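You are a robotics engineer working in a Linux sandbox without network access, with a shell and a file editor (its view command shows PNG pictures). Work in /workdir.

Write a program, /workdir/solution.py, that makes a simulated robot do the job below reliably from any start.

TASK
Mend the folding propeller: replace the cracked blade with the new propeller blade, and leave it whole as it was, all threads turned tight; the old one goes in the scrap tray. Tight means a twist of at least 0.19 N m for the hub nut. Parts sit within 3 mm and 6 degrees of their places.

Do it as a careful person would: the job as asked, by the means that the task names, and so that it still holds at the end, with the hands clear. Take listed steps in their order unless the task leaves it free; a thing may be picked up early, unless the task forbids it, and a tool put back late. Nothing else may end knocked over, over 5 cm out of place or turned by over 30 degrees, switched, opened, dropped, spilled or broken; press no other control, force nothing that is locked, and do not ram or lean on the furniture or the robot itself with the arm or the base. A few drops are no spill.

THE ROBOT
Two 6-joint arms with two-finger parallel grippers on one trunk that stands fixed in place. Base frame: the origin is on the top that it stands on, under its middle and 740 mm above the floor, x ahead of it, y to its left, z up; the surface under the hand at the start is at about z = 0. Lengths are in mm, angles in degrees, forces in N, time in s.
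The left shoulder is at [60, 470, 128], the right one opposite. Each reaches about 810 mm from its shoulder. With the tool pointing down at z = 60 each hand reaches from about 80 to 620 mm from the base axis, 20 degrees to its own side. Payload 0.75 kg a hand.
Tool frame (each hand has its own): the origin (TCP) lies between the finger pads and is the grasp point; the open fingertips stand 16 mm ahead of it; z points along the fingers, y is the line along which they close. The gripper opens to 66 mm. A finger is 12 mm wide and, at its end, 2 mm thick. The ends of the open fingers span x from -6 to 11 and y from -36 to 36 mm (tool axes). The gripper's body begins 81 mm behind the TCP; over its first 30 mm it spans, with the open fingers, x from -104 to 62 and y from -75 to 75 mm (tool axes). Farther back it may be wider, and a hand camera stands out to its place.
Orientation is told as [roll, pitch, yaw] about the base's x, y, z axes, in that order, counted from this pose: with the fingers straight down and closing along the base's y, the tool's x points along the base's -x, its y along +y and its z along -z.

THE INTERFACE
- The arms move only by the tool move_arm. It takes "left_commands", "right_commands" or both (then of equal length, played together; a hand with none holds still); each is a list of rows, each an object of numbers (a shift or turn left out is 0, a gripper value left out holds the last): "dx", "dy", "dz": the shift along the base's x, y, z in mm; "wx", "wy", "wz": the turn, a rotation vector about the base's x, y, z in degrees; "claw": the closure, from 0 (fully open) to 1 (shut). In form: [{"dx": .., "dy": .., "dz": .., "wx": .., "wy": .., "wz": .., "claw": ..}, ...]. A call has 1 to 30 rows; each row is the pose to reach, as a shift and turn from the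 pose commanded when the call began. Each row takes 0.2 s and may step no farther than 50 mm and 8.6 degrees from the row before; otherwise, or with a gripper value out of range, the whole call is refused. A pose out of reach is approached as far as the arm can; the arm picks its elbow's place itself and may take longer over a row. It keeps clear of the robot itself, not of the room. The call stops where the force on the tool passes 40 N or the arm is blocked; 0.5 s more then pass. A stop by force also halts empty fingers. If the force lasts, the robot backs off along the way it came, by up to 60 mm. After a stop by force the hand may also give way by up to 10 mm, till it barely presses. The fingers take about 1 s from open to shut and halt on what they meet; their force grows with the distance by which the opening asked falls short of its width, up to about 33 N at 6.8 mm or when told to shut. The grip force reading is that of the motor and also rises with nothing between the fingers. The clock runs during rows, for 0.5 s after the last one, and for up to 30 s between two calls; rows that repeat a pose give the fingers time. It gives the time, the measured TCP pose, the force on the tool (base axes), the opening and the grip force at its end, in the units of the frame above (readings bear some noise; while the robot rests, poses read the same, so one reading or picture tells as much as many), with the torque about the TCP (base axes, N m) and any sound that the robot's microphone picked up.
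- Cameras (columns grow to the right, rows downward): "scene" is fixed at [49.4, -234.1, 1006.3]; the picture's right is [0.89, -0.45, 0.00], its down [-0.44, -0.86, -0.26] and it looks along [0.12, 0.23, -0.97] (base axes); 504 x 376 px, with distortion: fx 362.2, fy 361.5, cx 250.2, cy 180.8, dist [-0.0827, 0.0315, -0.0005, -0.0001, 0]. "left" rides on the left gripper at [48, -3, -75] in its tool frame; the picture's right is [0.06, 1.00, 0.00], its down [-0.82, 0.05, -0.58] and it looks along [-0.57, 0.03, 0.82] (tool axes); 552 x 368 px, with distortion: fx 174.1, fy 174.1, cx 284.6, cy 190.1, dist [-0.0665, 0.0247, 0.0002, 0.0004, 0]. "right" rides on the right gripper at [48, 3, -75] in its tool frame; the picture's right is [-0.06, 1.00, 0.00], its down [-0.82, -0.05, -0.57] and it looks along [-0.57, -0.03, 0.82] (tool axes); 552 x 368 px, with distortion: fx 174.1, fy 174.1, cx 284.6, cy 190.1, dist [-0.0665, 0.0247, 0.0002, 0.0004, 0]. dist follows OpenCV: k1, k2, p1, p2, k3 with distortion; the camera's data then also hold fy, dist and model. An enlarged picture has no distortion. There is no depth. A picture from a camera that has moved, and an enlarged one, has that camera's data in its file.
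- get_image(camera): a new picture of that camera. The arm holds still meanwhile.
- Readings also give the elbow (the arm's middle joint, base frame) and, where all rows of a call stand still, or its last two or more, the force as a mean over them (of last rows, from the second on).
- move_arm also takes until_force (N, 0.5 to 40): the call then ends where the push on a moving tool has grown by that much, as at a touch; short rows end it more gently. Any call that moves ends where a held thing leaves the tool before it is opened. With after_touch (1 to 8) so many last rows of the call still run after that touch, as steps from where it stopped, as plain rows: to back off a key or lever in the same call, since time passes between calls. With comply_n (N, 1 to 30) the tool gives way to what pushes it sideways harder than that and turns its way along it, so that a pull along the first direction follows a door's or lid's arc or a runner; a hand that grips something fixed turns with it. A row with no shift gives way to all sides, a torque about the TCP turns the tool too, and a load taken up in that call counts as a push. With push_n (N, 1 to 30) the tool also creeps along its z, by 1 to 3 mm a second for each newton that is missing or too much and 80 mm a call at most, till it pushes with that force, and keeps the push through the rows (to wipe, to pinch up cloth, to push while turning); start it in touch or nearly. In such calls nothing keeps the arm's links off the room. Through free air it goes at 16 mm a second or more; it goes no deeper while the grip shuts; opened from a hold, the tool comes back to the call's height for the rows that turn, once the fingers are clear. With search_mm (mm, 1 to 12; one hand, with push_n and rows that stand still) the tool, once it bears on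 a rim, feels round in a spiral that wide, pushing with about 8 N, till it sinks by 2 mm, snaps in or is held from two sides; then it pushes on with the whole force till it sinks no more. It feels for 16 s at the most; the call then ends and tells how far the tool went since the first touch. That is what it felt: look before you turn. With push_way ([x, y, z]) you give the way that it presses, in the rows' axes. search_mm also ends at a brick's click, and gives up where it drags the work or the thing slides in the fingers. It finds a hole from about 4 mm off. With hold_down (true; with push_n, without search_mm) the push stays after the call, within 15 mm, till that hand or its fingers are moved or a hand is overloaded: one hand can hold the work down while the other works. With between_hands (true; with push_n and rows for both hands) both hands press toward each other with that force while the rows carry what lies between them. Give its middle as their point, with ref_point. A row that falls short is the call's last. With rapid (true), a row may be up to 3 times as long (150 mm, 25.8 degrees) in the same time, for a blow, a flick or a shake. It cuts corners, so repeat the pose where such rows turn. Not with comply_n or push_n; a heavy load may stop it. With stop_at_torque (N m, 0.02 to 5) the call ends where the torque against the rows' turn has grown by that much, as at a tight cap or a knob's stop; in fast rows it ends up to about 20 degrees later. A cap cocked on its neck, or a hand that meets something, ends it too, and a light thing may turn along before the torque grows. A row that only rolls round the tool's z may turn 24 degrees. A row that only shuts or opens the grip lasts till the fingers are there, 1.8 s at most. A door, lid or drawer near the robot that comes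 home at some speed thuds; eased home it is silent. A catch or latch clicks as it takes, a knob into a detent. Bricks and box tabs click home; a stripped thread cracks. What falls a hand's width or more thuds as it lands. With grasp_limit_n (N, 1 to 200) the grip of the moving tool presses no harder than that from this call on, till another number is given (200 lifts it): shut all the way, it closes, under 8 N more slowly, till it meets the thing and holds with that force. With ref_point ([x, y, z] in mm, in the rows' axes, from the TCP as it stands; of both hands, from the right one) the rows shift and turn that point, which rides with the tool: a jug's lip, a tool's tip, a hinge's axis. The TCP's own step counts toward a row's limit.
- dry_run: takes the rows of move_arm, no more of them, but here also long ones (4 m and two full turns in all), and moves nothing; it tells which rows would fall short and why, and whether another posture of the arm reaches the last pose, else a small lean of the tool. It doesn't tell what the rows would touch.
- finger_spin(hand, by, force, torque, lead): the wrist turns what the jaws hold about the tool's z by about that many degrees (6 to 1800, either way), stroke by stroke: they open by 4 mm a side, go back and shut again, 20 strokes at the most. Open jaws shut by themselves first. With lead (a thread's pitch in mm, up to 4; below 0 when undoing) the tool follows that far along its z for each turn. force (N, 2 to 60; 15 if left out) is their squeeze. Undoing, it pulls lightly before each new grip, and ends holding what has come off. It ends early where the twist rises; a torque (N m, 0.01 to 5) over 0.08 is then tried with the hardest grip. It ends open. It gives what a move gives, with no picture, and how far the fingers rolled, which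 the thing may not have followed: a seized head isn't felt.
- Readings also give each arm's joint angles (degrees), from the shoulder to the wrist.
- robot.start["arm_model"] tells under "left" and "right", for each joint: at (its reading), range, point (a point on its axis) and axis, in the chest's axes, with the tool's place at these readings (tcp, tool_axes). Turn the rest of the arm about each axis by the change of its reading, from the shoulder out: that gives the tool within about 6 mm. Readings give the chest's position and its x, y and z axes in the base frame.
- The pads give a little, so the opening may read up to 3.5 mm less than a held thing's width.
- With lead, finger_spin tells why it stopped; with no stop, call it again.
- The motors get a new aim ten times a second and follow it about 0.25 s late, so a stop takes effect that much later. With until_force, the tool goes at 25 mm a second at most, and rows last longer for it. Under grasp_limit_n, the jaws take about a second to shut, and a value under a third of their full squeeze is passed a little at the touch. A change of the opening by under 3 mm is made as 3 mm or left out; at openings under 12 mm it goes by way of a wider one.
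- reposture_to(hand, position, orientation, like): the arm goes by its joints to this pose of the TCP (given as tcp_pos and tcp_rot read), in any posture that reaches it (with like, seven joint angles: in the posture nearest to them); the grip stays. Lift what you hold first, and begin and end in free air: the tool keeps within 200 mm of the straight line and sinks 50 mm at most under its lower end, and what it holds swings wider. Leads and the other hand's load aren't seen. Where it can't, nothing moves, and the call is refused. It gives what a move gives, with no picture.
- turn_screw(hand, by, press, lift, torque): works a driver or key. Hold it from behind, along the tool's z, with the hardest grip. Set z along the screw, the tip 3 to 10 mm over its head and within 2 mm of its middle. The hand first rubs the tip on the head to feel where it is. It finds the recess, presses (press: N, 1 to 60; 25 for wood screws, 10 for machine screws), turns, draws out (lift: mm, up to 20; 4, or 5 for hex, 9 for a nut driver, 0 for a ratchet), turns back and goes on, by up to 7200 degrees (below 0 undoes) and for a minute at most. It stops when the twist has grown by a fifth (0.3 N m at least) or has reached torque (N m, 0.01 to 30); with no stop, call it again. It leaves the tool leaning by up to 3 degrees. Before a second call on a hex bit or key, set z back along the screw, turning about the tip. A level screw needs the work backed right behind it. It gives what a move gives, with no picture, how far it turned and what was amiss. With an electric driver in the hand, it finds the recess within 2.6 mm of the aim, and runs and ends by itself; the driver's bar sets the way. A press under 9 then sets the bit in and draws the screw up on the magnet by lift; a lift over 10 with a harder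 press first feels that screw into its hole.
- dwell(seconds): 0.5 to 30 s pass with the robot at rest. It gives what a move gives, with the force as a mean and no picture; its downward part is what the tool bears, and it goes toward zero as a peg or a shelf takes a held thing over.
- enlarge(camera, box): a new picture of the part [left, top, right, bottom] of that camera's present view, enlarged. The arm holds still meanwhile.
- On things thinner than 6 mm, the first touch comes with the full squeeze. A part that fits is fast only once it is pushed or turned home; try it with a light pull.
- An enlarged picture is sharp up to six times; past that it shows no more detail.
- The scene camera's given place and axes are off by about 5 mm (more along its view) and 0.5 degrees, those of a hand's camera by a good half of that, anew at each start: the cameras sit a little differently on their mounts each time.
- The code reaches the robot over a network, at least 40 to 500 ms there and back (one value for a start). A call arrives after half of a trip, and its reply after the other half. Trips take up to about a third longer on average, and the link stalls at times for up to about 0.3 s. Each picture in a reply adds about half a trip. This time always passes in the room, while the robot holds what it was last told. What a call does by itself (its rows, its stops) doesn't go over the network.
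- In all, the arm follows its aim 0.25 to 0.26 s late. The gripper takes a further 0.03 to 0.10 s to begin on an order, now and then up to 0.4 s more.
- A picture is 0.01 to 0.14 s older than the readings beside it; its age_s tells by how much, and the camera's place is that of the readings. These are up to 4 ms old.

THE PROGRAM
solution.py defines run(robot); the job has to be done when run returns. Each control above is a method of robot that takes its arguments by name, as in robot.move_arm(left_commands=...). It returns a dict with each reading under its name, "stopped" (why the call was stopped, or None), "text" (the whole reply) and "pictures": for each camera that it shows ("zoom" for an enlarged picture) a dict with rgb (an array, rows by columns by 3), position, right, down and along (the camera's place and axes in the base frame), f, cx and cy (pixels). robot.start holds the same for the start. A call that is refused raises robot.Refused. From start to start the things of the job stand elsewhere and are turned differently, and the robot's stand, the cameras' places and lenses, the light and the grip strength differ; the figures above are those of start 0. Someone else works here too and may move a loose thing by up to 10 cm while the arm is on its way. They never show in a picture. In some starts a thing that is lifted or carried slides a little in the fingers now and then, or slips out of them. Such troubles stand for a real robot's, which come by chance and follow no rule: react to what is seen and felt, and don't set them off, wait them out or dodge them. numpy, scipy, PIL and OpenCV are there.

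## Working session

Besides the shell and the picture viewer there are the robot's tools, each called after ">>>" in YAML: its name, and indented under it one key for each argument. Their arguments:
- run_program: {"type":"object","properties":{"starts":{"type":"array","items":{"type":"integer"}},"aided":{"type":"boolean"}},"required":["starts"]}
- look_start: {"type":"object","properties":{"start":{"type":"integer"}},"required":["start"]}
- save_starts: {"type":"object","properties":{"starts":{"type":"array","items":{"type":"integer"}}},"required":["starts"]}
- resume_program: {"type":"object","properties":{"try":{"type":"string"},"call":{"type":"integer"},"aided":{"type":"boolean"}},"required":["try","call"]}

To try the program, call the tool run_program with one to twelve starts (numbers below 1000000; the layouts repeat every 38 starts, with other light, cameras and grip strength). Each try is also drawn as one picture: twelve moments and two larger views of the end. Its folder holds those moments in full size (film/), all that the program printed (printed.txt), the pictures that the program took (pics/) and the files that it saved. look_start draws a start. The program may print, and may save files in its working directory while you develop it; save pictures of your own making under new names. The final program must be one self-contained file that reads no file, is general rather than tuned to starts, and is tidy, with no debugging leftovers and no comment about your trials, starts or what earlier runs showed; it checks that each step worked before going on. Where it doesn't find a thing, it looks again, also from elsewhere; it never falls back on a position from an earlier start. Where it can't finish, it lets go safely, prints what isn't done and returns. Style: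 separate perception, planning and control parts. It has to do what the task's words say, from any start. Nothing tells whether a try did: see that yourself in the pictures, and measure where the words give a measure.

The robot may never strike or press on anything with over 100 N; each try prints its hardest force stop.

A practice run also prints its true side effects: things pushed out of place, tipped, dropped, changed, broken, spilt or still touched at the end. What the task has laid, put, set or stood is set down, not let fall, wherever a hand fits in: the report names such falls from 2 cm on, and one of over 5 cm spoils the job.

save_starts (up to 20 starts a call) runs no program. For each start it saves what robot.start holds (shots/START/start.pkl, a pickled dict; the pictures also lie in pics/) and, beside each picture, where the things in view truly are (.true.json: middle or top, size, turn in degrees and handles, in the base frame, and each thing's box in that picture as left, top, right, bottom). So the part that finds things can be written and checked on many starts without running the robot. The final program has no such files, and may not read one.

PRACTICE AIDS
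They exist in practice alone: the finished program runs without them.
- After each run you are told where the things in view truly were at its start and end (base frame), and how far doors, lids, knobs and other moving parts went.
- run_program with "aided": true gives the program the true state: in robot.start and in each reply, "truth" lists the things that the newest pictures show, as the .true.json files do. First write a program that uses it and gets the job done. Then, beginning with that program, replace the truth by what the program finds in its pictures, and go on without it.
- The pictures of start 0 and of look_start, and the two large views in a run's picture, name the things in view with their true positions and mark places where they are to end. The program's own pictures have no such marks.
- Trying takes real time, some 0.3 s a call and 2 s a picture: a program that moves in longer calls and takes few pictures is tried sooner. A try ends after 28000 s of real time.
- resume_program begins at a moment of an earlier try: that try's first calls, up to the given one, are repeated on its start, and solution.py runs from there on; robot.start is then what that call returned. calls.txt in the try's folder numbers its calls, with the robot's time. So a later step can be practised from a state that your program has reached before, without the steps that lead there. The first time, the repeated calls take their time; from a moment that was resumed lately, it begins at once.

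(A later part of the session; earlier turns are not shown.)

```bash
cd /workdir; cat dev/p2*.py dev/p3*.py
```

```text
# ============================================================================
# Perception: the shapes of the things. The stand's origin is on the table under
# the shaft, its y along the blades; a part's origin is under its middle (a
# blade's under its hole), with x along the part.
# ============================================================================

PIN_OFFSET, PIN_TOP, SHAFT_TOP = 26.0, 60.0, 86.0
BLADE_SEAT, BAR_SEAT, NUT_SEAT = 45.0, 53.0, 62.0
THREAD_START, THREAD_PITCH = 69.1, 1.25
REST_HEIGHT, TRAY_FLOOR, TRAY_RIM = 24.0, 4.0, 28.0
BLADE_MIDDLE, BLADE_LENGTH, ROOT_MIDDLE = 77.0, 164.0, 4 * Z

BLADE_SECTIONS = [(12, 8.4, 8), (20, 8.7, 8), (28, 10.9, 6), (38, 14.2, 3), (50, 16.8, 1.4), (62, 18.2, 1.2),
                  (74, 18.9, 1), (86, 17.9, 1), (100, 16.8, 1), (115, 14.6, 1), (130, 12.6, 1), (142, 10.1, 0.8),
                  (152, 7.7, 0.6), (159, 4.8, 0.5), (163.5, 1.4, 0.5)]
WING_BODY = np.array([[(x, -half, 0), (x, half, 0), (x, half, top), (x, -half, top)]
                      for x, half, top in BLADE_SECTIONS])
ROOT_BODY = lathe([(10.45, 0), (10.45, 8)])
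BAR_BODY = slab(73.6, 24, (0, 9), 6.0)
NUT_BODY = lathe([(13, 0), (13, 14.5)])
SPINNER_BODY = lathe([(17.97, 0), (17.97, 25.5), (17.3, 29.4), (15.4, 33.4), (13.1, 37), (11, 40), (8, 42.5), (1, 46)])
TRAY_BODY = slab(230, 100, (0, TRAY_RIM), 6.0)
TRAY_WALLS = [wall * side for wall in (slab(230, 4, [TRAY_RIM]) + 48 * Y, slab(4, 100, [TRAY_RIM]) + 113 * X)
              for side in (1, (-1, -1, 1))]
STAND_BODY = slab(80, 390, (0, 55))
STAND_BLOCKS = [slab(80, 300, [7]), ring(31, BLADE_SEAT), ring(4, SHAFT_TOP)]
STAND_BLOCKS += [block * side for block in (slab(48, 20, [BLADE_SEAT]) + 131 * Y, ring(3, PIN_TOP) + PIN_OFFSET * Y)
                 for side in (1, (1, -1, 1))]
BLADE_FOOTPRINT = np.vstack([WING_BODY[:, 0], WING_BODY[::-1, 1], ring(10.45, 0, count=12)[2:11]])

ANYTHING = "table pale wood red dark blue orange"


def other_than(material):
    return " ".join(kind for kind in ANYTHING.split() if kind not in material)


WING = [Loft(WING_BODY, "orange glare sheen", other_than("orange"), 2.0)]
BLADE = WING + [Solid(ROOT_BODY, "orange", other_than("orange"), 0.6, keep=lambda p: p[:, 0] < 6)]
INVERTED_BLADE = [contour.at(pose(2 * ROOT_MIDDLE, turn(180 * X))) for contour in BLADE]
BAR = [Solid(BAR_BODY, "blue", other_than("blue"), 1.0)]
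KNURL = np.array([ring(12.15 if k % 2 else 13.05, 14.1, count=48)[k % 48] for k in range(48, -1, -1)])
NUT = [Contour(KNURL, "pale", other_than("pale"), 0.62),
       Solid(ring(4.25, 14.5), other_than("pale"), "pale", 0.7)]
NUT_FROM_SIDE = [Solid(lathe([(12.8, 4), (12.8, 14.5)]), "pale", other_than("pale"), 0.7),
                 Solid(lathe([(7.8, 0), (7.8, 4)]), "pale", other_than("pale"), 0.7, keep=lambda p: p[:, 2] < 3.5)]
SPINNER = [Solid(SPINNER_BODY, "pale", other_than("pale"), 1.0)]
TRAY = [Solid(TRAY_BODY, "red", "table pale", 3.0)]

PLATE = [Solid(slab(79.7, 300, [6.6]), "pale", "table", 3.0)]
MOTOR = [Solid(lathe([(30.8, 28), (30.8, 36)]), "dark", "pale table", 1.5, keep=lambda p: abs(p[:, 0]) > 17)]
MOTOR += [Solid(carry(flat_pose((0, 0, 39), angle), slab(10, 6, [0]) + 21 * X), "orange", "dark", 1.2,
                keep=lambda p: abs(p[:, 0]) > 16) for angle in (15, 45, 135, 165, 195, 225, 315, 345)]

BLADE_SEATS = [flat_pose((0, side * PIN_OFFSET, BLADE_SEAT), side * 90) for side in (1, -1)]
STAND = PLATE + MOTOR + [WING[0].at(seat, 0.25) for seat in BLADE_SEATS]

# A finger's silhouette, in the tool's frame with the jaws shut.
FINGER_EDGE = np.array([(11.8, 13.65, -4), (9.0, 1.4, 16), (9.0, 0, 16), (-1.2, 0, 16), (-8.45, 2.0, -4)])
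PAD, FINGERTIP = np.array([3.5, 0.0, 14.0]), np.array([4.0, 0.0, 16.0])


def finger_edges(opening):
    edge = FINGER_EDGE + opening / 2 * Y
    return edge[::-1], edge * (1, -1, 1)


class Part:
    """A loose part: how it looks, how it is gripped, and where it was last known to be.

    bodies are convex and together cover it; it is found by its footprint at the height 'sight'. It looks the
    same after a turn by 'period' (0: any turn). It goes onto a pin or shaft that ends at the height 'tip'; its
    hole meets that end with its underside at the height 'mouth'. 'toppled' is how it lies on its side."""

    def __init__(self, name, material, shape, bodies, footprint, sight, period, width, grip,
                 tip=SHAFT_TOP, recess=0.0, toppled=None):
        self.name, self.material, self.shape, self.bodies = name, material, shape, bodies
        self.footprint, self.sight, self.period, self.toppled = footprint, sight, period, toppled
        self.width, self.grip, self.tip, self.mouth = width, np.array(grip, float), tip, tip - recess
        self.points, self.is_blade = np.vstack(bodies), shape is BLADE
        self.seat = self.pose = None
        self.mounted = self.lost = self.fallen = False

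    @property
    def inverted(self):
        return self.shape is INVERTED_BLADE

    def on_side(self, place):
        return tilt_of(place) > 50

    def fit(self, views, guess, spread, reach):
        """Fits the part's shape to the views. A round part keeps the guess's turn about its axis."""
        if self.period:
            return fit(views, self.shape, guess, spread, reach)
        if self.shape is not NUT:
            best = fit(views, self.shape, guess, spread, reach)
        elif unit(carry(inverse(guess), views[0].camera[:3, 3]))[2] < 0.5:
            best = fit(views, NUT_FROM_SIDE, guess, spread, reach)
        else:
            best = max((fit(views, NUT, guess @ flat_pose((0, 0, 0), twist), [*spread[:5], 4], reach)
                        for twist in (0, 5, 10)), key=lambda found: found.count)
        return best._replace(pose=best.pose @ flat_pose((0, 0, 0), -yaw_of(inverse(guess) @ best.pose)))


def blade(name):
    bodies = [ROOT_BODY, WING_BODY[:3].reshape(-1, 3), WING_BODY[2:].reshape(-1, 3)]
    return Part(name, "orange glare", BLADE, bodies, BLADE_FOOTPRINT, 3, 360, 18.0, (20.5, 0, 17.5), PIN_TOP)


def hub_parts():
    return (Part("clamp bar", "blue", BAR, [BAR_BODY], slab(74, 24, [0], 6), 8, 180, 24.0, (3, 0, 18),
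                 toppled=pose(12 * Z, turn(90 * X)) @ pose(-4.5 * Z)),
            Part("hub nut", "pale", NUT, [NUT_BODY], ring(12, 0), 14, 0, 25.5, (1, 0, 19.5),
                 toppled=pose(13 * Z, turn(90 * Y)) @ pose(-7.25 * Z)),
            Part("spinner", "pale", SPINNER, [SPINNER_BODY], ring(19, 0), 24, 0, 36.0, (2.5, 0, 26), recess=18,
                 toppled=pose(18.4 * Z, turn(114 * Y)) @ pose(-23 * Z)))


# ============================================================================
# Perception: finding things
# ============================================================================

WORK_AREA, TRAY_AREA = ((230.0, 0.0), 480.0), ((230.0, 0.0), 560.0)


def find_stand(view, middle, radius, yaws):
    """The stand's pose, found by the blades on it and borne out by its own edges; None if it is not seen."""
    footprints = [carry(seat, BLADE_FOOTPRINT) for seat in BLADE_SEATS]
    guesses = search(view, "orange", "pale table blue dark red", footprints, BLADE_SEAT, middle, radius, yaws)
    found = max((fit([view], STAND, on_table(guess), [15, 15, 3, 1, 1, 4], 14) for _, guess in guesses),
                key=lambda found: found.count)
    log('find stand', [round(g[0], 2) for g in guesses], six(found.pose), found.support, found.count)  #DBG
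    return on_table(found.pose) if found.count > 240 else None


def fit_stand(views, shape, expected, guess=None):
    """Where the stand seems to be in a hand's views: close to where it is expected, or else farther off.

    Its long edges alone would fit anywhere along it, so a poor fit is tried again from other places on that line."""
    near, far = ([3, 3, 3, 1, 1, 1], 5), ([15, 15, 15, 4, 4, 4], 14)
    trials = [(expected, *near), (expected, *far)] if guess is None else [(guess, *far)]
    trials += [(trials[0][0] @ pose(along * Y), *far) for along in (12, -12, 24, -24)]
    fits = []
    for trial in trials:
        fits.append(fit(views, shape, *trial))
        log('   trial', gap(fits[-1].pose, expected), fits[-1].support, fits[-1].count) if len(fits) > 1 else 0  #DBG
        if fits[-1].support > 0.53 and fits[-1].count >= 70:
            return fits[-1]
    return max(fits, key=lambda found: found.count)


def sightings(view, part, middle, radius, allowed, fallen):
    """The fits of a part to a view, near a point. A part that has fallen may lie on anything, and anyhow."""
    levels, ground = [TRAY_FLOOR, REST_HEIGHT] if part.is_blade else [0.0], "table wood red"
    if fallen:
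        levels, ground = [TRAY_FLOOR, REST_HEIGHT, BLADE_SEAT] if part.period else [2.0], other_than(part.material)
    yaws, cell = np.arange(0, part.period or 1, 4.0), 2.5 if part.period else 1.5
    guesses = [(score, shifted(place, -part.sight * Z)) for z in levels
               for score, place in search(view, part.material, ground, [part.footprint], z + part.sight,
                                          middle, radius, yaws, cell, allowed)]
    guesses.sort(key=lambda guess: -guess[0])
    log('find', part.name, [round(g[0], 2) for g in guesses])  #DBG
    guesses = [guess for score, guess in guesses[:4] if score > max(0.3, 0.75 * guesses[0][0])]
    if part.is_blade:
        guesses += [guess @ flat_pose((2 * BLADE_MIDDLE, 0, 0), 180) for guess in guesses]
    fits = [part.fit([view], guess, [8, 8, 4, 1, 1, 5], 8) for guess in guesses]
    if fallen and not any(found.support > 0.88 for found in fits):
        fits += [part.fit([view], guess, [10, 10, 15 if part.period else 3, 10, 15, 6], 12) for guess in guesses]
    if fallen and part.toppled is not None:
        fits += [part.fit([view], on_table(guess) @ flat_pose((0, 0, 0), yaw) @ part.toppled, [8, 8, 2, 2, 2, 20], 8)
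                 for guess in guesses for yaw in ([0] if part.period else range(0, 360, 45))]
    for f in fits: f.support > 0.35 and log('   fit', six(f.pose), tilt_of(f.pose), f.support, f.count)  #DBG
    return [found for found in fits if found.support > (0.4 if part.period else 0.62)]


def find_in_fingers(views, part, held):
    """A held part's pose in the tool's frame, or None. A turn in the fingers counts only where it is plainly seen."""
    found = part.fit(views, held, [3, 1, 3, 1, 4 if part.period else 1.5, 1], 5)
    if found.doubt[4] > max(0.45, abs(gap(found.pose, held)[4]) / 5):
        log('   unsure', gap(found.pose, held), found.support, found.doubt[4])  #DBG
        found = part.fit(views, held, [3, 1, 3, 0.3, 0.3, 0.3], 5)
    if found.support < 0.3:
        swung = [pose(PAD, turn(angle * Y)) @ pose(-PAD) @ held for angle in range(-48, 49, 12)]
        turned = max((part.fit(views, guess, [4, 1, 4, 2, 6, 3], 7) for guess in swung), key=lambda found: found.count)
        log('   swung', six(turned.pose), turned.support, turned.count, turned.doubt, 'was', found.support, found.count)  #DBG
        if turned.support > 0.45 and turned.count > 2 * found.count:
            found = turned
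    log('load', part.name, six(found.pose), gap(found.pose, held), found.support, found.count, found.doubt); keep('load', views[-1], (part.shape, found.pose)); truth(part.name)  #DBG
    return found.pose if found.support > 0.2 else None


def find_tray(view, middle, radius):
    """The scrap tray's pose, with x along it; None unless a side and an end of it are seen."""
    cell, half, yaws = 4.0, 33, np.arange(0, 180, 3.0)
    maps, points = top_view(view, TRAY_RIM - 4, middle, radius + half * cell, cell)
    evidence = (maps["red"] - maps["table"]).astype(np.float32)
    scores = np.array([cv2.matchTemplate(evidence, inside.astype(np.float32), cv2.TM_CCORR) / inside.sum()
                       for inside in stencils([slab(230, 100, [0])], yaws, half, cell)])
    k, row, column = np.unravel_index(scores.argmax(), scores.shape)
    guess = on_table(flat_pose(points[row + half, column + half], yaws[k]))
    found = fit([view], TRAY, guess, [10, 10, 2, 1, 1, 4], 14)
    log('tray', scores.max(), six(guess), six(found.pose), found.support, found.count, found.doubt); keep('tray', view, (TRAY, found.pose))  #DBG
    if scores.max() < 0.15 or found.support < 0.4 or found.doubt[:2].max() > 4:
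        return None
    return on_table(found.pose)


def blemish(view, place):
    """The share of a blade's outer half that is not plain orange; 0 if too little of it is in view."""
    spots = np.array([(x, y, 1) for x in np.arange(70, 150, 0.5)
                      for y in np.linspace(-0.7, 0.7, 25) * np.interp(x, *np.array(BLADE_SECTIONS).T[:2])])
    pixels = view.pixels(carry(place, spots))
    rgb = view.lookup(view.image, pixels)
    kinds = colours(rgb)
    seen = view.shows(pixels) & (kinds["dark"] < 0.5)
    if seen.mean() < 0.6:
        return 0.0
    red = chroma(rgb[seen])[0]
    return float(np.mean(red < 0.72 * np.median(red)))


def wing_lies_at(view, place):
    """Whether a blade's wing points the way of this pose, and is not swung about its pin."""
    found = fit([view], WING, place, [1, 1, 2, 1, 2, 4], 8)
    log('wing', gap(found.pose, place), found.support, found.count); keep('wing', view, (WING, found.pose))  #DBG
    return found.support > 0.15 and abs(gap(found.pose, place)[5]) < 4


def uprightness(views, place):
    """From the side, a blade's wing is level with its root's underside: above 0 if that is so, below if upside down."""
    upright, flipped = (fit(views, shape, place, [8, 8, 8, 6, 6, 5], 12) for shape in (BLADE, INVERTED_BLADE))
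    log('uprightness', upright.support, upright.count, flipped.support, flipped.count); keep('side', views[-1], (BLADE, upright.pose) if upright.count > flipped.count else (INVERTED_BLADE, flipped.pose)); truth('propeller')  #DBG
    return (upright.count - flipped.count) / max(upright.count, flipped.count, 100)


class Room:
    """A map of the table: where it is bare, and where something tall may stand."""

    CELL = 5.0

    def __init__(self, views, stand, columns):
        layers, points = zip(*[top_view(view, 0, *WORK_AREA, self.CELL) for view in views])
        self.corner, self.columns = points[0][0, 0, :2], columns

        def seen(kinds):
            found = np.max([maps[kind] for maps in layers for kind in kinds.split()], 0) > 0.4
            return cv2.morphologyEx(found.astype(np.uint8), cv2.MORPH_CLOSE, disc(1))

        on_stand = np.all(np.abs(carry(inverse(stand), points[0])[..., :2]) < STAND_BODY.max(0)[:2], -1)
        low = cv2.morphologyEx(seen("table red wood orange glare") | on_stand, cv2.MORPH_OPEN, disc(3))
        self.bare, self.depth = (cv2.distanceTransform(layer, cv2.DIST_L2, 5) * self.CELL
                                 for layer in (seen("table") & ~on_stand, 1 - low))

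    def cells(self, points):
        return np.round((points[..., :2] - self.corner) / self.CELL).astype(int)

    def lookup(self, layer, points):
        cells = np.clip(self.cells(points), 0, len(layer) - 1)
        return layer[cells[..., 0], cells[..., 1]]

    def space(self, points):
        """How far the table is bare round each point."""
        return self.lookup(self.bare, points)

    def is_low(self, points):
        return self.lookup(self.depth, points) < 10

    def relief(self, bodies):
        """A map of how high these convex bodies reach."""
        layer = np.zeros_like(self.bare)
        for body in sorted(bodies, key=lambda body: body[:, 2].max()):
            cv2.fillConvexPoly(layer, cv2.convexHull(self.cells(body)[:, ::-1].astype(np.int32)), body[:, 2].max())
        return layer

    def clash(self, relief, points):
        """How deep the points reach into the things of a relief."""
        tops = self.lookup(relief, points)
        return float(np.max(np.where(tops > 0, np.maximum(tops - points[..., 2], 0), 0)))

    def into_robot(self, points, wide=False):
        """How deep the points reach into the robot's own columns, or into a wide berth round them."""
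        return max(0.0, *(radius + wide * berth - np.linalg.norm(points[..., :2] - middle[:2], axis=-1).min()
                          for middle, radius, berth in self.columns))

    def intrusion(self, points):
        """How deep the points reach into the robot's own columns, or over things that may be tall."""
        depth = self.lookup(self.depth, points) - 0.25 * points[..., 2]
        return float(max(depth.max(), 2 * self.into_robot(points, wide=True)))


class Bench:
    """What is known of the table and of the things on it."""

    def __init__(self):
        self.stand = self.tray = self.room = None
        self.good, self.cracked, self.new = map(blade, ("good blade", "cracked blade", "new blade"))
        self.bar, self.nut, self.spinner = hub_parts()
        self.parts = self.good, self.cracked, self.new, self.bar, self.nut, self.spinner

    def mount(self, part, height=None):
        """Notes that a part is on its pin or shaft: seated, or else at this height."""
        part.pose = self.stand @ (part.seat if height is None else at_height(part.seat, height))
        part.mounted = True

    def set_stand(self, place):
        """Notes where the stand is, with the propeller as it was found on it."""
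        self.stand = place
        for part in (self.good, self.cracked, self.bar, self.nut, self.spinner):
            self.mount(part)

    def landmarks(self):
        """The stand's shape, with the parts that are on it."""
        return PLATE + MOTOR + [part.shape[0].at(inverse(self.stand) @ part.pose, 0.25) for part in self.parts
                                if part.mounted and part.period]

    def others(self, part):
        return [other for other in self.parts if other is not part and other.pose is not None]

    def space(self, points, part):
        """How far it is from each point to the nearest thing on the table, this part aside."""
        space = self.room.space(points)
        for other in self.others(part):
            spans = points[:, None, :2] - carry(other.pose, other.footprint)[:, :2]
            space = np.minimum(space, np.linalg.norm(spans, axis=-1).min(1))
        return space

    def relief(self, part):
        """A map of how high the job's things reach, this part aside."""
        things = [(self.stand, STAND_BLOCKS)] + [(other.pose, other.bodies) for other in self.others(part)]
        if self.tray is not None:
            things.append((self.tray, TRAY_WALLS))
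        return self.room.relief([carry(place, body) for place, bodies in things for body in bodies])

    def without_its_like(self, view, part):
        for other in self.others(part):
            if other.material == part.material:
                view = view.without(carry(other.pose, other.points), 4)
        return view

    def find(self, view, part, middle, radius, fallen=False):
        """A part's pose in a view, leaving out the things that it could be mixed up with."""
        view = self.without_its_like(view, part)
        if not fallen:
            view = view.without(carry(self.stand, STAND_BODY), 0)
        elif part.material == "pale":
            view = view.without(carry(self.stand, STAND_BLOCKS[0]), 2)
        fits = sightings(view, part, middle, radius, None if part.is_blade else self.room.is_low, fallen)
        if not fits:
            keep('find', view); truth(part.name.split()[-1])  #DBG
            return None
        relief = self.relief(part)

        def rating(found):
            points = carry(found.pose, part.points)
            flat = part.period and not part.on_side(found.pose)
            underside = carry(found.pose, part.footprint)[:, 2].mean() if flat else points[:, 2].min()
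            afloat = fallen and underside > self.room.lookup(relief, points).max() + 6
            return found.support ** 2 * found.count * (0.4 if afloat else 1.0)

        keep('find', view, (part.shape, max(fits, key=rating).pose)); truth(part.name.split()[-1])  #DBG
        return max(fits, key=rating).pose


def in_tray(tray, place):
    """Whether a blade at this pose lies within the tray's walls."""
    inside = np.abs(carry(inverse(tray) @ place, BLADE_FOOTPRINT)).max(0)
    return bool(np.all(inside < TRAY_BODY.max(0)))
```

```bash
cd /workdir; cat dev/p7*.py
```

```text
# ============================================================================
# The job
# ============================================================================

LOOKOUTS = [(200, 150, 230), (200, 380, 230)]
PLAIN_CRACK, ATTEMPTS = 0.03, 9


class Job:
    def __init__(self, robot):
        self.link, self.bench = Link(robot), Bench()
        self.hands = [Hand(self.link, side, self.bench) for side in ("left", "right")]
        self.clear_sighted = [hand for hand in self.hands if not hand.is_dazzled] or self.hands
        self.fitter, self.nut_is_undone, self.scene_shift = None, False, np.zeros(3)

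    def use(self, hand):
        """Clears the table of the other hand."""
        for other in self.hands:
            if other is not hand:
                other.retire()
        return hand

    def nearest(self, place, hands=None):
        return min(hands or self.hands, key=lambda hand: norm(hand.chain.shoulder - place[:3, 3]) - 20 * hand.sign)

    def scene(self):
        """A view from the fixed camera, with the hands out of the way."""
        self.use(None)
        view = self.link.look("scene")
        view.camera = shifted(view.camera, self.scene_shift)
        return view

    def hunt(self, what, finder, hands=None):
        """Looks for a thing with the scene camera, and then with the hands from several places."""
        found = finder(self.scene())
        for hand in hands or self.hands:
            for x, y, z in LOOKOUTS:
                if found is None:
                    self.use(hand).travel(tool_pose((x, y * hand.sign, z), hand.home_yaw))
                    found = finder(hand.past_load(hand.see()[0]))
        if found is None:
            raise Trouble(f"the {what} is not to be seen")
        return found

    def meet_stand(self, hand, earlier):
        """Gives a hand's first view of the stand, and sets the hand right by it.

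        The cameras differ on the stand's place: it is put at the mean of this view and the earlier ones."""
        bench = self.bench
        self.use(hand).gauge_camera()
        hand.travel(hand.over_stand(0, 70 * hand.sign, SURVEY_HEIGHT))
        view = hand.see()[0]
        seen = find_stand(view, bench.stand[:3, 3], 90, yaw_of(bench.stand) + np.arange(-10, 11, 2.0))
        seen = bench.stand if seen is None else seen
        shift = gap(seen, bench.stand)[:3] / (len(earlier) + 1)
        self.scene_shift = self.scene_shift + shift
        for other in earlier:
            other.camera = shifted(other.camera, shift)
        bench.set_stand(shifted(bench.stand, shift))
        hand.take_bearing([view], seen)
        hand.take_bearing([view])
        return view

    def survey(self):
        """Finds the stand, tells the cracked blade from the good one, and maps the table."""
        bench, seats = self.bench, BLADE_SEATS
        for hand in self.hands:
            hand.anchor()
            hand.open_to(FULL_OPENING)
        self.use(None)
        self.link.call("dwell", seconds=0.5)
        for hand in self.hands:
            hand.look()
        bench.stand = self.hunt("stand", lambda view: find_stand(view, *WORK_AREA, np.arange(-88, 90, 4.0)))
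        bench.good.seat, bench.cracked.seat = seats
        able = [hand for hand in self.clear_sighted if effort(hand, hand.over_stand(0, 0, SHAFT_TOP)) < MOST_EFFORT]
        self.fitter = self.nearest(bench.stand, able)
        for part, z in ((bench.bar, BAR_SEAT), (bench.nut, NUT_SEAT), (bench.spinner, NUT_SEAT)):
            part.seat = flat_pose((0, 0, z), self.fitter.home_yaw)
        views, marks = [self.scene()], np.zeros(2)
        keep('scene', views[0])  #DBG
        for hand in sorted(self.hands, key=lambda hand: hand is self.fitter):
            views.append(self.meet_stand(hand, views))
            if hand in self.clear_sighted:
                marks += [hand.blemish_at(bench.stand @ seat, views[-1]) for seat in seats]
        if np.ptp(marks) < PLAIN_CRACK:
            raise Trouble("neither blade is plainly the cracked one")
        bad = int(np.argmax(marks))
        bench.good.seat, bench.cracked.seat, bench.new.seat = seats[1 - bad], seats[bad], seats[bad]
        bench.set_stand(bench.stand)
        log('stand', six(bench.stand), self.scene_shift, 'marks', marks)  #DBG
        columns = [(np.zeros(3), 42.0, 3.0)] + [(hand.chain.shoulder, 55.0, 40.0) for hand in self.hands]
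        bench.room = Room(views, bench.stand, columns)
        cv2.imwrite('room.png', np.hstack([bench.room.bare * 3, bench.room.depth * 3]).clip(0, 255).astype(np.uint8))  #DBG

    def holder(self, part):
        return next((hand for hand in self.hands if hand.load is part), None)

    def locate(self, part):
        """Finds a part whose place is in doubt: on its seat, near where it was, or anywhere on the table."""
        bench = self.bench
        part.mounted = False
        if part.pose is not None:
            if norm(gap(part.pose, bench.stand @ part.seat)[:2]) < 25:
                part.lost = part.fallen = not self.use(self.fitter).look_on_stand(part)
                if part.mounted:
                    return
            try:
                return self.use(self.nearest(part.pose)).look_over(part)
            except Trouble as trouble:
                print(f"Looking further: {trouble}.")
        part.pose = self.hunt(part.name, lambda view: bench.find(view, part, *WORK_AREA))
        self.use(self.nearest(part.pose)).look_over(part)

    def pick_up(self, part, places):
        bench = self.bench
        if part.lost or part.pose is None:
            self.locate(part)
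        if part.period and part.on_side(part.pose):
            hand = self.use(self.nearest(part.pose))
            return hand.drag(part, *plan_topple(hand, bench, part))
        if part.fallen and part in (bench.good, bench.new):
            self.use(self.nearest(part.pose)).see_which_way_up(part)
        hands = sorted(self.hands, key=lambda hand: hand is not self.fitter)
        hand, grip, part.pose = plan_grip(hands, bench, part, places)
        part.seat = facing(part, part.seat, hand.home_yaw)
        tool, may_drag = part.pose @ grip, part is bench.bar or (part.is_blade and part.fallen)
        self.use(hand)
        if part is bench.nut and not self.nut_is_undone:
            hand.unscrew()
            hand.close_on(part)
            hand.lift_off()
            self.nut_is_undone = True
        elif part.mounted:
            hand.take_from_stand(part, grip)
        elif may_drag and (hand.has_balked_at(tool) or clash(bench, bench.relief(part), tool, part.width + 20) > 3):
            hand.drag(part, *plan_drag(hand, bench, part))
        else:
            hand.take_from_table(part, grip)

    def take(self, part, places=()):
        """Gives a hand that holds a part and can bring it to one of the places.

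        Where the hand that reaches the part cannot, it sets the part down for the other one."""
        for _ in range(14):
            hand = self.holder(part)
            if hand is None:
                self.pick_up(part, places)
            elif part.inverted:
                self.use(hand).turn_over()
            elif hand.holds_askew():
                self.use(hand).put_down(plan_parking(hand, hand, self.bench))
                part.lost = part.fallen = True
            elif not places or hand.can_bring([facing(part, place, hand.home_yaw) for place in places]):
                return self.use(hand)
            else:
                other = next(other for other in self.hands if other is not hand)
                self.use(hand).put_down(plan_parking(hand, other, self.bench))
        raise Trouble(f"no hand has got the {part.name}")

    def set_aside(self, part):
        hand = self.take(part)
        hand.put_down(plan_parking(hand, self.fitter, self.bench))

    def find_tray(self):
        self.bench.tray = self.hunt("scrap tray", lambda view: find_tray(view, *TRAY_AREA), self.hands[::-1])

    def update_tray(self, seen):
        """Notes where a hand saw the tray, or else looks for it. Tells whether it has kept its place."""
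        was = self.bench.tray
        if seen is None:
            self.find_tray()
        else:
            self.bench.tray = seen
        return norm(gap(self.bench.tray, was)[:2]) < (10 if seen is None else 40)

    def scrap(self):
        bench, part = self.bench, self.bench.cracked
        if not self.holder(part):
            self.find_tray()
            if part.lost:
                self.locate(part)
            if in_tray(bench.tray, part.pose) and hindrance(bench, bench.relief(part), part, part.pose) > 3:
                return
        hand = self.take(part, tray_places(bench.tray))
        for _ in range(4):
            if self.update_tray(self.use(hand).spot_tray()):
                break
        self.use(hand).put_down(hand.easiest(tray_places(bench.tray)))
        part.lost = True
        hand.open_to(FULL_OPENING)
        hand.travel(at_height(part.pose @ pose(-30 * X) @ inverse(hand.held), CARRY_HEIGHT + 30))
        view = hand.see()[0]
        found = part.fit([view], part.pose, [5, 5, 3, 2, 2, 3], 10)
        log('in tray', six(found.pose), gap(found.pose, part.pose), found.support, found.count); keep('intray', view, (part.shape, found.pose))  #DBG
        self.update_tray(find_tray(view, bench.tray[:3, 3], 130))
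        if found.support < 0.4 or not in_tray(bench.tray, found.pose):
            raise Trouble("the cracked blade is not seen in the tray")
        part.pose, part.lost = found.pose, False

    def fit_part(self, part, height, push, slack):
        """Puts a part on the stand at this height. push: how far the aim may go beyond; slack: the miss allowed."""
        hand = self.take(part, [self.bench.stand @ part.seat])
        hand.slide_on()
        hand.press_home(height, push, slack)
        hand.release()
        hand.check_seat(part, height, slack)

    def fit_blade(self, blade, slack=7.0):
        """Puts a blade on its pin, unless it is known or found to sit there."""
        if blade.lost and not self.holder(blade):
            self.locate(blade)
        if not blade.mounted or blade.pose[2, 3] > BLADE_SEAT + slack:
            self.fit_part(blade, BLADE_SEAT, 5, slack)

    def steps(self):
        bench = self.bench
        return [("look the propeller over", self.survey),
                ("take the spinner off", lambda: self.set_aside(bench.spinner)),
                ("take the hub nut off", lambda: self.set_aside(bench.nut)),
                ("take the clamp bar off", lambda: self.set_aside(bench.bar)),
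                ("put the cracked blade in the scrap tray", self.scrap),
                ("fit the new blade", lambda: self.fit_blade(bench.new)),
                ("keep the good blade in its place", lambda: self.fit_blade(bench.good)),
                ("fit the clamp bar", lambda: self.fit_part(bench.bar, BAR_SEAT, 8, 1.5)),
                ("start the hub nut", lambda: self.fit_part(bench.nut, THREAD_START, 5, 2.0)),
                ("turn the hub nut tight", lambda: self.use(self.fitter).screw_tight()),
                ("press the spinner on", lambda: self.fit_part(bench.spinner, NUT_SEAT, 20, 1.5))]

    def attempt(self, name, step):
        """Tries a step a few times. Tells whether it worked."""
        for _ in range(ATTEMPTS):
            try:
                step()
                return True
            except (Trouble, ValueError, cv2.error) as trouble:
                if not isinstance(trouble, Trouble): log(traceback.format_exc()); print('EXCEPTION', traceback.format_exc())  #DBG
                print(f"Could not {name}: {trouble}.")
                log('TROUBLE', trouble, _T[0]); truth('')  #DBG
                self.bench.good.lost = True
            for hand in self.hands:
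                try:
                    hand.come_free()
                except Trouble as trouble:
                    print(f"While backing away: {trouble}.")
        return False

    def let_go(self):
        for hand in self.hands:
            if hand.load:
                self.use(hand).put_down(plan_parking(hand, hand, self.bench))

    def run(self):
        steps = self.steps()
        log('=====', steps[0][0], _T[0])  #DBG
        while steps and self.attempt(*steps[0]):
            steps.pop(0)
            log('=====', steps[0][0] if steps else 'end', _T[0])  #DBG
        self.attempt("let go", self.let_go)
        self.attempt("clear the hands", lambda: self.use(None))
        print("Not done: " + "; ".join(name for name, _ in steps) + "." if steps else "The propeller is mended.")


def run(robot):
    robot = Rec(robot)  #DBG
    Job(robot).run()
```

```bash
cd /workdir; cat dev/p6*.py
```

```text
# ============================================================================
# Control: what a hand can do
# ============================================================================

HUB_OUTLINE = lathe([(33, 38), (14, 85)])
FINGERTIPS = np.array([(-1.2, 0, 16), (9.0, 0, 16)])
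PLAIN, DAZZLED_GAIN = 0.12, 0.72
GAUGE_SPOTS, SURVEY_HEIGHT = [(0, 70), (50, 70), (0, 150), (50, 190)], 185.0
LIGHT_GRIP, STROKE = 8.0, 143.0
DOUBLE_STROKE_LEAD = 2 * STROKE / 360 * THREAD_PITCH
# Twists as the wrist reads them, in N m; its own friction adds about 0.05.
SNUG_TWIST, ENOUGH_TWIST, FULL_TWIST = 0.16, 0.29, 0.34


class Hand(Arm):
    """An arm with its camera at the bench. 'load' is the part that it holds, 'held' that part's pose in the tool.

    'has_view' tells whether the camera sees the load, and sees past it; 'is_dazzled' whether it is overexposed."""

    def __init__(self, link, side, bench):
        super().__init__(link, side)
        self.bench, self.load, self.held, self.has_view = bench, None, None, True
        self.is_dazzled = link.gains[side][1] < DAZZLED_GAIN
        self.home_yaw = -90.0 * self.sign
        self.rest_pose = tool_pose((330, 470 * self.sign, 270))

    # --- Seeing ---

    def see(self, *close):
        """A wide view, and an enlarged one of each set of points."""
        wide = self.look()
        views = [wide] + [self.link.look_closer(self.side, wide, points) for points in close]
        for view in views:
            self.hide_fingers(view)
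        return views

    def gauge_camera(self):
        """Measures how the camera sits on the hand, from a spot where nothing dark lies behind the fingers."""
        fits = []
        for x, y in GAUGE_SPOTS:
            self.travel(within_reach(self, self.over_stand(x, y * self.sign, SURVEY_HEIGHT)))
            fits.append(self.fit_fingers())
            if fits[-1].support > 0.85:
                break
        found = max(fits, key=lambda found: found.support)
        if found.support < 0.5:
            raise Trouble(f"the {self.side} hand does not see its fingers")
        self.mount = inverse(found.pose) @ self.mount

    def blemish_at(self, place, wide):
        """How blemished the blade at this pose in a wide view is, by an enlarged one."""
        close = self.link.look_closer(self.side, wide, carry(place, WING_BODY[4:].reshape(-1, 3)))
        self.hide_fingers(close)
        log('blemish', blemish(close, place)); keep('wing', close, ([], place))  #DBG
        return blemish(close, place)

    def past_load(self, view):
        for body in self.load.bodies if self.load else []:
            view = view.without(carry(self.load_pose, body))
        return view

    def take_bearing(self, views, guess=None):
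        """Corrects the hand's pose, and the views' cameras, by the stand's landmarks."""
        stand = self.bench.stand
        found = fit_stand([self.past_load(view) for view in views], self.bench.landmarks(), stand, guess)
        log('bearing', gap(stand @ inverse(found.pose) @ self.pose, self.pose), found.support, found.count, found.doubt); keep('bearing', self.past_load(views[-1]), (self.bench.landmarks(), found.pose))  #DBG
        if found.count < 70 or found.support < 0.3:
            self.has_view = False
            raise Trouble(f"the {self.side} hand does not see the stand")
        correction = stand @ inverse(found.pose)
        self.set_true_pose(correction @ self.pose)
        for view in views:
            view.camera = correction @ view.camera

    @property
    def load_pose(self):
        return self.pose @ self.held

    def has_grip(self):
        return abs(self.opening - self.load.width) < 4.0

    def check_grip(self):
        if not self.has_grip():
            raise Trouble(f"the {self.load.name} is not in the fingers")

    def measure_load(self, views):
        self.check_grip()
        held = find_in_fingers([view.within(self.pose) for view in views], self.load, self.held)
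        if held is None:
            self.has_view = False
            raise Trouble(f"the {self.load.name} is not seen in the fingers")
        self.held = held

    def load_outline(self):
        return carry(self.load_pose, self.load.bodies[0])

    def study_hub(self):
        """Takes a close bearing at the hub, and measures the load if there is one."""
        outline = carry(self.bench.stand, HUB_OUTLINE)
        views = self.see(np.vstack([outline, self.load_outline()]) if self.load else outline)
        if self.load:
            self.measure_load(views)
        self.take_bearing(views)
        return views

    def measure_seat(self, part, views, *heights):
        """A part's pose on the stand, if it is on its pin or shaft near one of these heights; else None."""
        seat = self.bench.stand @ part.seat
        fits = [part.fit(views, at_height(seat, height), [0.3, 0.3, 4, 0.7, 0.7, 2], 5) for height in heights]
        found = max(fits, key=lambda found: found.count)
        log('seat', part.name, heights, gap(found.pose, at_height(seat, 0)), found.support, found.count); keep('seat', views[-1], (part.shape, found.pose))  #DBG
        if found.support < 0.2 or norm(gap(found.pose, seat)[:2]) > 2.5:
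            return None
        return None if part.is_blade and not wing_lies_at(views[0], at_height(seat, found.pose[2, 3])) else found.pose

    def spot(self, part):
        """Finds a part below the hand, near where it was. Tells whether it has kept its place."""
        part.lost, view = True, self.see()[0]
        if part.fallen and norm(gap(part.pose, self.bench.stand)[:2]) < 150:
            with suppress(Trouble):
                self.take_bearing([view])
        found = self.bench.find(view, part, part.pose[:3, 3], 170 if part.is_blade else 130, part.fallen)
        if found is None:
            raise Trouble(f"the {part.name} is not where it was")
        was, part.pose, part.lost = part.pose, facing(part, found, yaw_of(part.pose)), False
        return norm(gap(part.pose, was)[:2]) < 20 and norm(gap(part.pose, was)[3:]) < 15

    def look_over(self, part):
        self.open_to(FULL_OPENING)
        middle = carry(part.pose, part.points.mean(0))
        self.travel(aloft(self, tool_pose((*middle[:2], CARRY_HEIGHT + 20), self.home_yaw)))
        self.spot(part)

    def see_which_way_up(self, part):
        """Looks at a loose blade from its sides, till it is plain which way up it lies."""
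        self.open_to(FULL_OPENING)
        evidence = 0.0
        for tool in plan_side_views(self, self.bench, part):
            self.travel(tool)
            close = self.see(carry(part.pose, 1.1 * part.points - 10 * X))[1]
            evidence += uprightness([self.bench.without_its_like(close, part)], part.pose)
            if abs(evidence) > PLAIN:
                break
        part.shape = INVERTED_BLADE if evidence < -PLAIN else BLADE

    def look_on_stand(self, part):
        """Tells whether a part is on its pin or shaft, and notes how high."""
        self.open_to(FULL_OPENING)
        self.travel(within_reach(self, self.over_stand(0, part.seat[1, 3], CARRY_HEIGHT + 10)))
        self.take_bearing(self.see())
        views = self.study_hub()
        place = self.measure_seat(part, views, *np.arange(part.seat[2, 3], part.mouth, 6.0))
        if place is None or place[2, 3] > part.mouth:
            return False
        if part.period:
            miss = gap(part.fit(views, place, [4, 4, 8, 8, 8, 4], 10).pose, self.bench.stand @ part.seat)
            log('on stand', miss)  #DBG
            if norm(miss[:2]) > 2.5 or norm(miss[3:]) > 4:
                return False
        self.bench.mount(part, max(place[2, 3], part.seat[2, 3]))
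        return True

    # --- Going about ---

    def travel(self, goal):
        """Rises clear of the things on the table, goes over the goal by the clearest way, and sinks to it."""
        start = self.pose
        if norm(gap(goal, start)[:2]) < 15 and norm(gap(goal, start)[3:]) < 20:
            return self.move(goal, pace=12)
        ends = aloft(self, start), aloft(self, goal)
        route = plan_route(self, self.bench.room, *ends, self.load_points())[1] if self.bench.room else ends[1:]
        self.move(ends[0], *route, goal)

    def load_points(self):
        return carry(self.held, self.load.points[::6]) if self.load else np.zeros((0, 3))

    def retire(self):
        if norm(gap(self.rest_pose, self.pose)[:3]) > 40:
            self.travel(self.rest_pose)

    def over_stand(self, x, y, z):
        return self.bench.stand @ tool_pose((x, y, z), self.home_yaw)

    def come_free(self):
        """After a trouble: keeps a load that is free and firmly held, else opens; then rises."""
        part = self.load
        if part and (part.mounted or not self.has_grip()):
            self.load, part.lost, part.fallen = None, True, True
            part.pose = self.pose @ self.held
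        self.anchor()
        if not self.load and self.opening < FULL_OPENING - 4:
            self.open_to(max(self.opening, part.width if part else 0) + 14)
        clear = aloft(self, self.pose)
        if norm(gap(clear, self.pose)[:3]) > 5:
            self.move(clear, pace=4, free=False)
            self.anchor()

    # --- Taking and leaving ---

    def grasp(self, part, grip):
        """Comes down on a part from close above and shuts the fingers on it."""
        goal = part.pose @ grip
        self.move(shifted(goal, 12 * Z), pace=10)
        self.settle(shifted(goal, 12 * Z), 1.5, angle=1.0, tries=2)
        self.move(goal, pace=4)
        self.settle(goal, 1.0, angle=1.0, tries=4)
        self.close_on(part)

    def close_on(self, part):
        self.send([self.slack_aim()])
        self.load, self.held, self.has_view = part, inverse(self.pose) @ part.pose, True
        self.shut()
        self.held = inverse(self.pose) @ part.pose
        self.held[1, 3] = 0.0
        st(self, 'shut on ' + part.name)  #DBG
        self.check_grip()

    def release(self):
        """Opens the fingers round the load, and notes where it was left."""
        part = self.load
        part.pose, self.load = self.load_pose, None
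        self.send([self.slack_aim()])
        self.open_to(part.width + 16)
        self.move(shifted(self.pose, 35 * Z), pace=8)

    def take_from_stand(self, part, grip):
        self.open_to(part.width + 18)
        above = shifted(part.pose @ grip, 32 * Z)
        self.travel(at_height(above, max(above[2, 3], CARRY_HEIGHT)))
        self.take_bearing(self.see())
        self.move(above, pace=12)
        self.study_hub()
        self.grasp(part, grip)
        self.lift_off()

    def lift_off(self):
        """Draws the load straight up, off its pin or shaft."""
        part = self.load
        self.move(shifted(self.pose, (part.tip + 9 - self.load_pose[2, 3]) * Z), pace=3, free=False)
        st(self, 'lifted')  #DBG
        part.mounted = False
        self.study_hub()
        if self.load_pose[2, 3] < part.tip - 2:
            raise Trouble(f"the {part.name} did not come off")

    def take_from_table(self, part, grip):
        """Takes a loose part, unless it turns out to lie elsewhere; then it only notes the new place."""
        self.open_to(FULL_OPENING)
        self.travel(shifted(part.pose @ grip, 65 * Z))
        if not self.spot(part):
            return
        part.lost = True
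        self.open_to(part.width + 20)
        self.move(shifted(part.pose @ grip, 30 * Z), pace=10)
        views = self.see(carry(part.pose, 1.6 * part.bodies[0]))
        found = part.fit(views, part.pose, [5, 5, 4, 5, 5, 4] if tilt_of(part.pose) > 4 else [4, 4, 3, 1.5, 1.5, 3], 7)
        log('close', part.name, six(found.pose), gap(found.pose, part.pose), found.support, found.count, found.doubt); keep('close', views[-1], (part.shape, found.pose))  #DBG
        if found.support < 0.4:
            raise Trouble(f"the {part.name} is not where it was")
        part.pose = facing(part, found.pose, yaw_of(part.pose))
        self.grasp(part, grip)
        part.lost = part.fallen = False
        self.move(shifted(self.pose, 20 * Z), pace=5, free=False)
        self.measure_load(self.see(self.load_outline()))

    def turn_over(self):
        """Stands the blade on its tip, and lays it down the other way up while its root turns in a light grip."""
        part = self.load
        swing, descent, place = plan_turnover(self, self.bench)
        self.travel(swing[0])
        self.load, part.pose, part.lost, part.fallen = None, place, True, True
        self.move(*swing[1:], pace=12, free=False)
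        self.look(); st(self, 'over'); truth('propeller')  #DBG
        self.shut(LIGHT_GRIP)
        self.move(*descent[:-1], shifted(descent[-1], 12 * Z), pace=8, free=False)
        self.look(); st(self, 'laid'); truth('propeller')  #DBG
        self.touch_down(descent[-1])
        self.load, self.held, part.shape = part, inverse(self.pose) @ place, BLADE
        self.release()

    def drag(self, part, tool, shift):
        """Draws or pushes a flat part over the table with the tips of the shut fingers."""
        part.lost = True
        self.shut()
        self.travel(shifted(tool, 15 * Z))
        self.settle(shifted(tool, 15 * Z), 1.5, angle=1.5, tries=2)
        try:
            pressing = self.touch_down(tool, 16.0)
            st(self, 'drag from'); truth(part.name.split()[-1])  #DBG
            self.move(pressing, shifted(pressing, shift), pace=4, free=False)
        except Trouble:
            self.balked.append(tool)
            raise
        st(self, 'drag to'); truth(part.name.split()[-1])  #DBG
        self.move(shifted(tool, shift + 30 * Z), pace=6, free=False)
        part.pose = shifted(part.pose, shift)

    def holds_askew(self):
        return not self.has_view or tilt_of(self.held) < (150 if self.load.period else 165)

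    def can_bring(self, places):
        return any(effort(self, place @ inverse(self.held)) < MOST_EFFORT for place in places)

    def easiest(self, places):
        return min(places, key=lambda place: effort(self, place @ inverse(self.held))
                   + norm(gap(place, self.load_pose)[3:]) / 20)

    def put_down(self, place):
        """Lowers the load till it, or else the fingertips, rest on what is under this pose."""
        self.travel(shifted(place, 25 * Z) @ inverse(self.held))
        if self.has_view:
            self.measure_load(self.see(self.load_outline()))
        goal = place @ inverse(self.held)
        floor, tips = carry(place, self.load.points)[:, 2].min(), carry(goal, FINGERTIPS)[:, 2].min()
        self.touch_down(shifted(goal, max(floor - tips, 0) * Z))
        st(self, 'down')  #DBG
        self.check_grip()
        self.release()

    def spot_tray(self):
        """Carries the blade to beside the tray, where it does not hide it. Tells where the tray is, or None."""
        start, tray = at_height(self.pose, CARRY_HEIGHT), self.bench.tray
        options = []
        for place, side in product(tray_places(tray), (-70, 70)):
            goal = at_height(place @ pose((-55, side, 0)) @ inverse(self.held), CARRY_HEIGHT)
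            if self.can_bring([place]):
                price = plan_route(self, self.bench.room, start, goal, self.load_points())[0]
                options.append((price + 2 * effort(self, place @ inverse(self.held)), goal))
        if not options:
            raise Trouble("the scrap tray is out of reach")
        self.travel(min(options, key=lambda option: option[0])[1])
        return find_tray(self.past_load(self.see()[0]), tray[:3, 3], 130)

    # --- Fitting ---

    def holding_at(self, height, offset=(0, 0)):
        """The tool's pose that has the load over its seat, with its underside at this height."""
        seat = shifted(at_height(self.load.seat, height), (*offset, 0))
        return self.bench.stand @ seat @ inverse(self.held)

    def load_miss(self, height, offset=(0, 0)):
        return gap(self.holding_at(height, offset) @ self.held, self.load_pose)

    def line_up(self, height, offset):
        for _ in range(4):
            self.settle(self.holding_at(height, offset), 0.4, self.held[:3, 3], 0.8)
            self.study_hub()
            miss = self.load_miss(height, offset)
            log('line up', miss)  #DBG
            if norm(miss[:2]) < (0.9 if self.load.is_blade else 0.6) and abs(miss[2]) < 2 and norm(miss[3:]) < 2:
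                return

    def slide_on(self):
        """Brings the load over its pin or shaft, and some millimetres down it."""
        part = self.load
        self.travel(self.holding_at(SHAFT_TOP + 14))
        self.study_hub()
        for height in np.arange(part.mouth + 6, SHAFT_TOP + 8, 14.0)[:2][::-1]:
            self.move(self.holding_at(height), pace=6)
            self.study_hub()
        for offset in [(0, 0), (0, 0), (0, 1), (0, -1), (1, 0), (-1, 0)]:
            self.move(self.holding_at(part.mouth + 3, offset), pace=2)
            self.line_up(part.mouth + 3, offset)
            self.move(self.holding_at(part.mouth - 5.5, offset), pace=1.2, free=False)
            self.study_hub()
            miss = self.load_miss(part.mouth)
            st(self, 'slid'); log('   miss', miss)  #DBG
            if miss[2] > 2.2 and norm(miss[:2]) < 3:
                return
            self.move(self.holding_at(part.mouth + 4), pace=2, free=False)
        raise Trouble(f"the {part.name} does not go on")

    def press_home(self, height, most, slack):
        """Pushes the load down to this height, within the slack, aiming up to 'most' mm beyond it."""
        for beyond in np.arange(2, most + 1, 3):
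            self.move(self.holding_at(height - beyond), pace=2, free=False)
            st(self, 'pressed'); log('   miss', self.load_miss(height))  #DBG
            self.check_grip()
            if self.load_pose[2, 3] < height + 1.2 and (most < 10 or self.link.readings.get("heard")):
                return
        if self.load_pose[2, 3] > height + slack + 1:
            raise Trouble(f"the {self.load.name} does not go down to its seat")

    def check_seat(self, part, height, slack):
        """Makes sure that a part that was let go sits at this height, within the slack, and points the right way."""
        part.lost = True
        place = self.measure_seat(part, self.study_hub(), height)
        if place is None or abs(place[2, 3] - height) > slack or abs(gap(place, self.bench.stand @ part.seat)[5]) > 4:
            raise Trouble(f"the {part.name} is not on its seat")
        self.bench.mount(part, height)
        part.lost = False

    # --- Turning the nut ---

    def nut_grip(self, rise=0.0):
        return self.over_stand(0, 0, self.nut_height + self.bench.nut.grip[2] + rise)

    @property
    def nut_height(self):
        return self.bench.nut.pose[2, 3]

    def rolled(self, aim, angle):
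        """An aim with the wrist rolled this far, in the way in which it has room."""
        return aim @ flat_pose((0, 0, 0), -self.sign * angle)

    def straddle_nut(self):
        """Puts the open fingers round the nut, on its axis."""
        self.open_to(self.bench.nut.width + 18)
        self.travel(self.nut_grip(30))
        self.study_hub()
        self.move(self.nut_grip(1), pace=5)
        self.follow_nut(0.0)

    def follow_nut(self, rise):
        """Measures the nut's height, which has changed by about this much, and brings the fingers level with it."""
        nut = self.bench.nut
        place = self.measure_seat(nut, self.study_hub(), np.clip(self.nut_height + rise, NUT_SEAT, THREAD_START))
        if place is None:
            raise Trouble("the hub nut is not seen on the shaft")
        self.bench.mount(nut, place[2, 3])
        self.settle(self.nut_grip(), 2.0, angle=1.2, tries=3)

    def spin_nut(self, way):
        """Two quick strokes on the nut; way is +1 to undo it, -1 to run it down. Tells how far it rose."""
        start, opened = self.nut_height, self.bench.nut.width + 10
        aim = self.slack_aim(self.nut_grip(way * DOUBLE_STROKE_LEAD / 2))
        self.send([aim])
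        out = [self.rolled(aim, STROKE * k / 6) for k in range(7)]
        shut_out = way == self.sign
        aims = out + out[::-1] if shut_out else out[1:] + out[::-1] + out[:1]
        openings = [0.0] * 7 + [opened] * 7 if shut_out else [opened] * 6 + [0.0] * 7 + [opened]
        self.send(aims * 2, openings * 2)
        st(self, 'strokes')  #DBG
        self.follow_nut(way * DOUBLE_STROKE_LEAD)
        return self.nut_height - start

    def twist_nut(self):
        """One slow clockwise stroke, which ends once the nut is tight. Tells the hardest twist that it held."""
        opened, aim = self.bench.nut.width + 10, self.slack_aim(self.nut_grip())
        start, end = (STROKE, 0.0) if self.sign > 0 else (0.0, STROKE)
        self.send([aim] + [self.rolled(aim, start * k / 6) for k in range(1, 7)], [opened] * 7)
        self.shut()
        angle, twists = start, [0.0, 0.0]
        while angle != end and min(twists[-2:]) < FULL_TWIST:
            step = 14.0 if max(twists[-2:]) < SNUG_TWIST else 4.0 if twists[-1] < FULL_TWIST else 1.0
            angle += np.clip(end - angle, -step, step)
            self.send([self.rolled(aim, angle)] * 2)
            twists.append(self.reading("torque")[2])
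            if max(twists) > ENOUGH_TWIST and max(twists[-3:]) < max(twists) - 0.05:
                break
        log('twists', np.array(twists), 'w', self.opening)  #DBG
        self.open_to(opened)
        self.send([self.rolled(aim, angle * k / 6) for k in range(5, -1, -1)])
        self.follow_nut(-abs(angle - start) / 360 * THREAD_PITCH)
        return max(map(min, zip(twists, twists[1:])))

    def unscrew(self):
        """Turns the nut till it is at the top of its thread and rises no more."""
        self.straddle_nut()
        for _ in range(14):
            if self.spin_nut(1) < DOUBLE_STROKE_LEAD / 2 and self.nut_height > THREAD_START - 1.2:
                return
        raise Trouble("the hub nut does not come loose")

    def screw_tight(self):
        """Runs the nut down and tightens it: to the full twist or, where the fingers slip, twice to enough."""
        self.straddle_nut()
        for _ in range(14):
            if self.nut_height < NUT_SEAT + 1.1:
                break
            self.spin_nut(-1)
        else:
            raise Trouble("the hub nut does not run down")
        twists = [0.0, 0.0]
        while len(twists) < 9 and twists[-1] < FULL_TWIST and twists[-2] < ENOUGH_TWIST:
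            twists = sorted([*twists, self.twist_nut()])
        if twists[-1] < ENOUGH_TWIST or self.nut_height > NUT_SEAT + 1.0:
            raise Trouble("the hub nut does not come tight")
```

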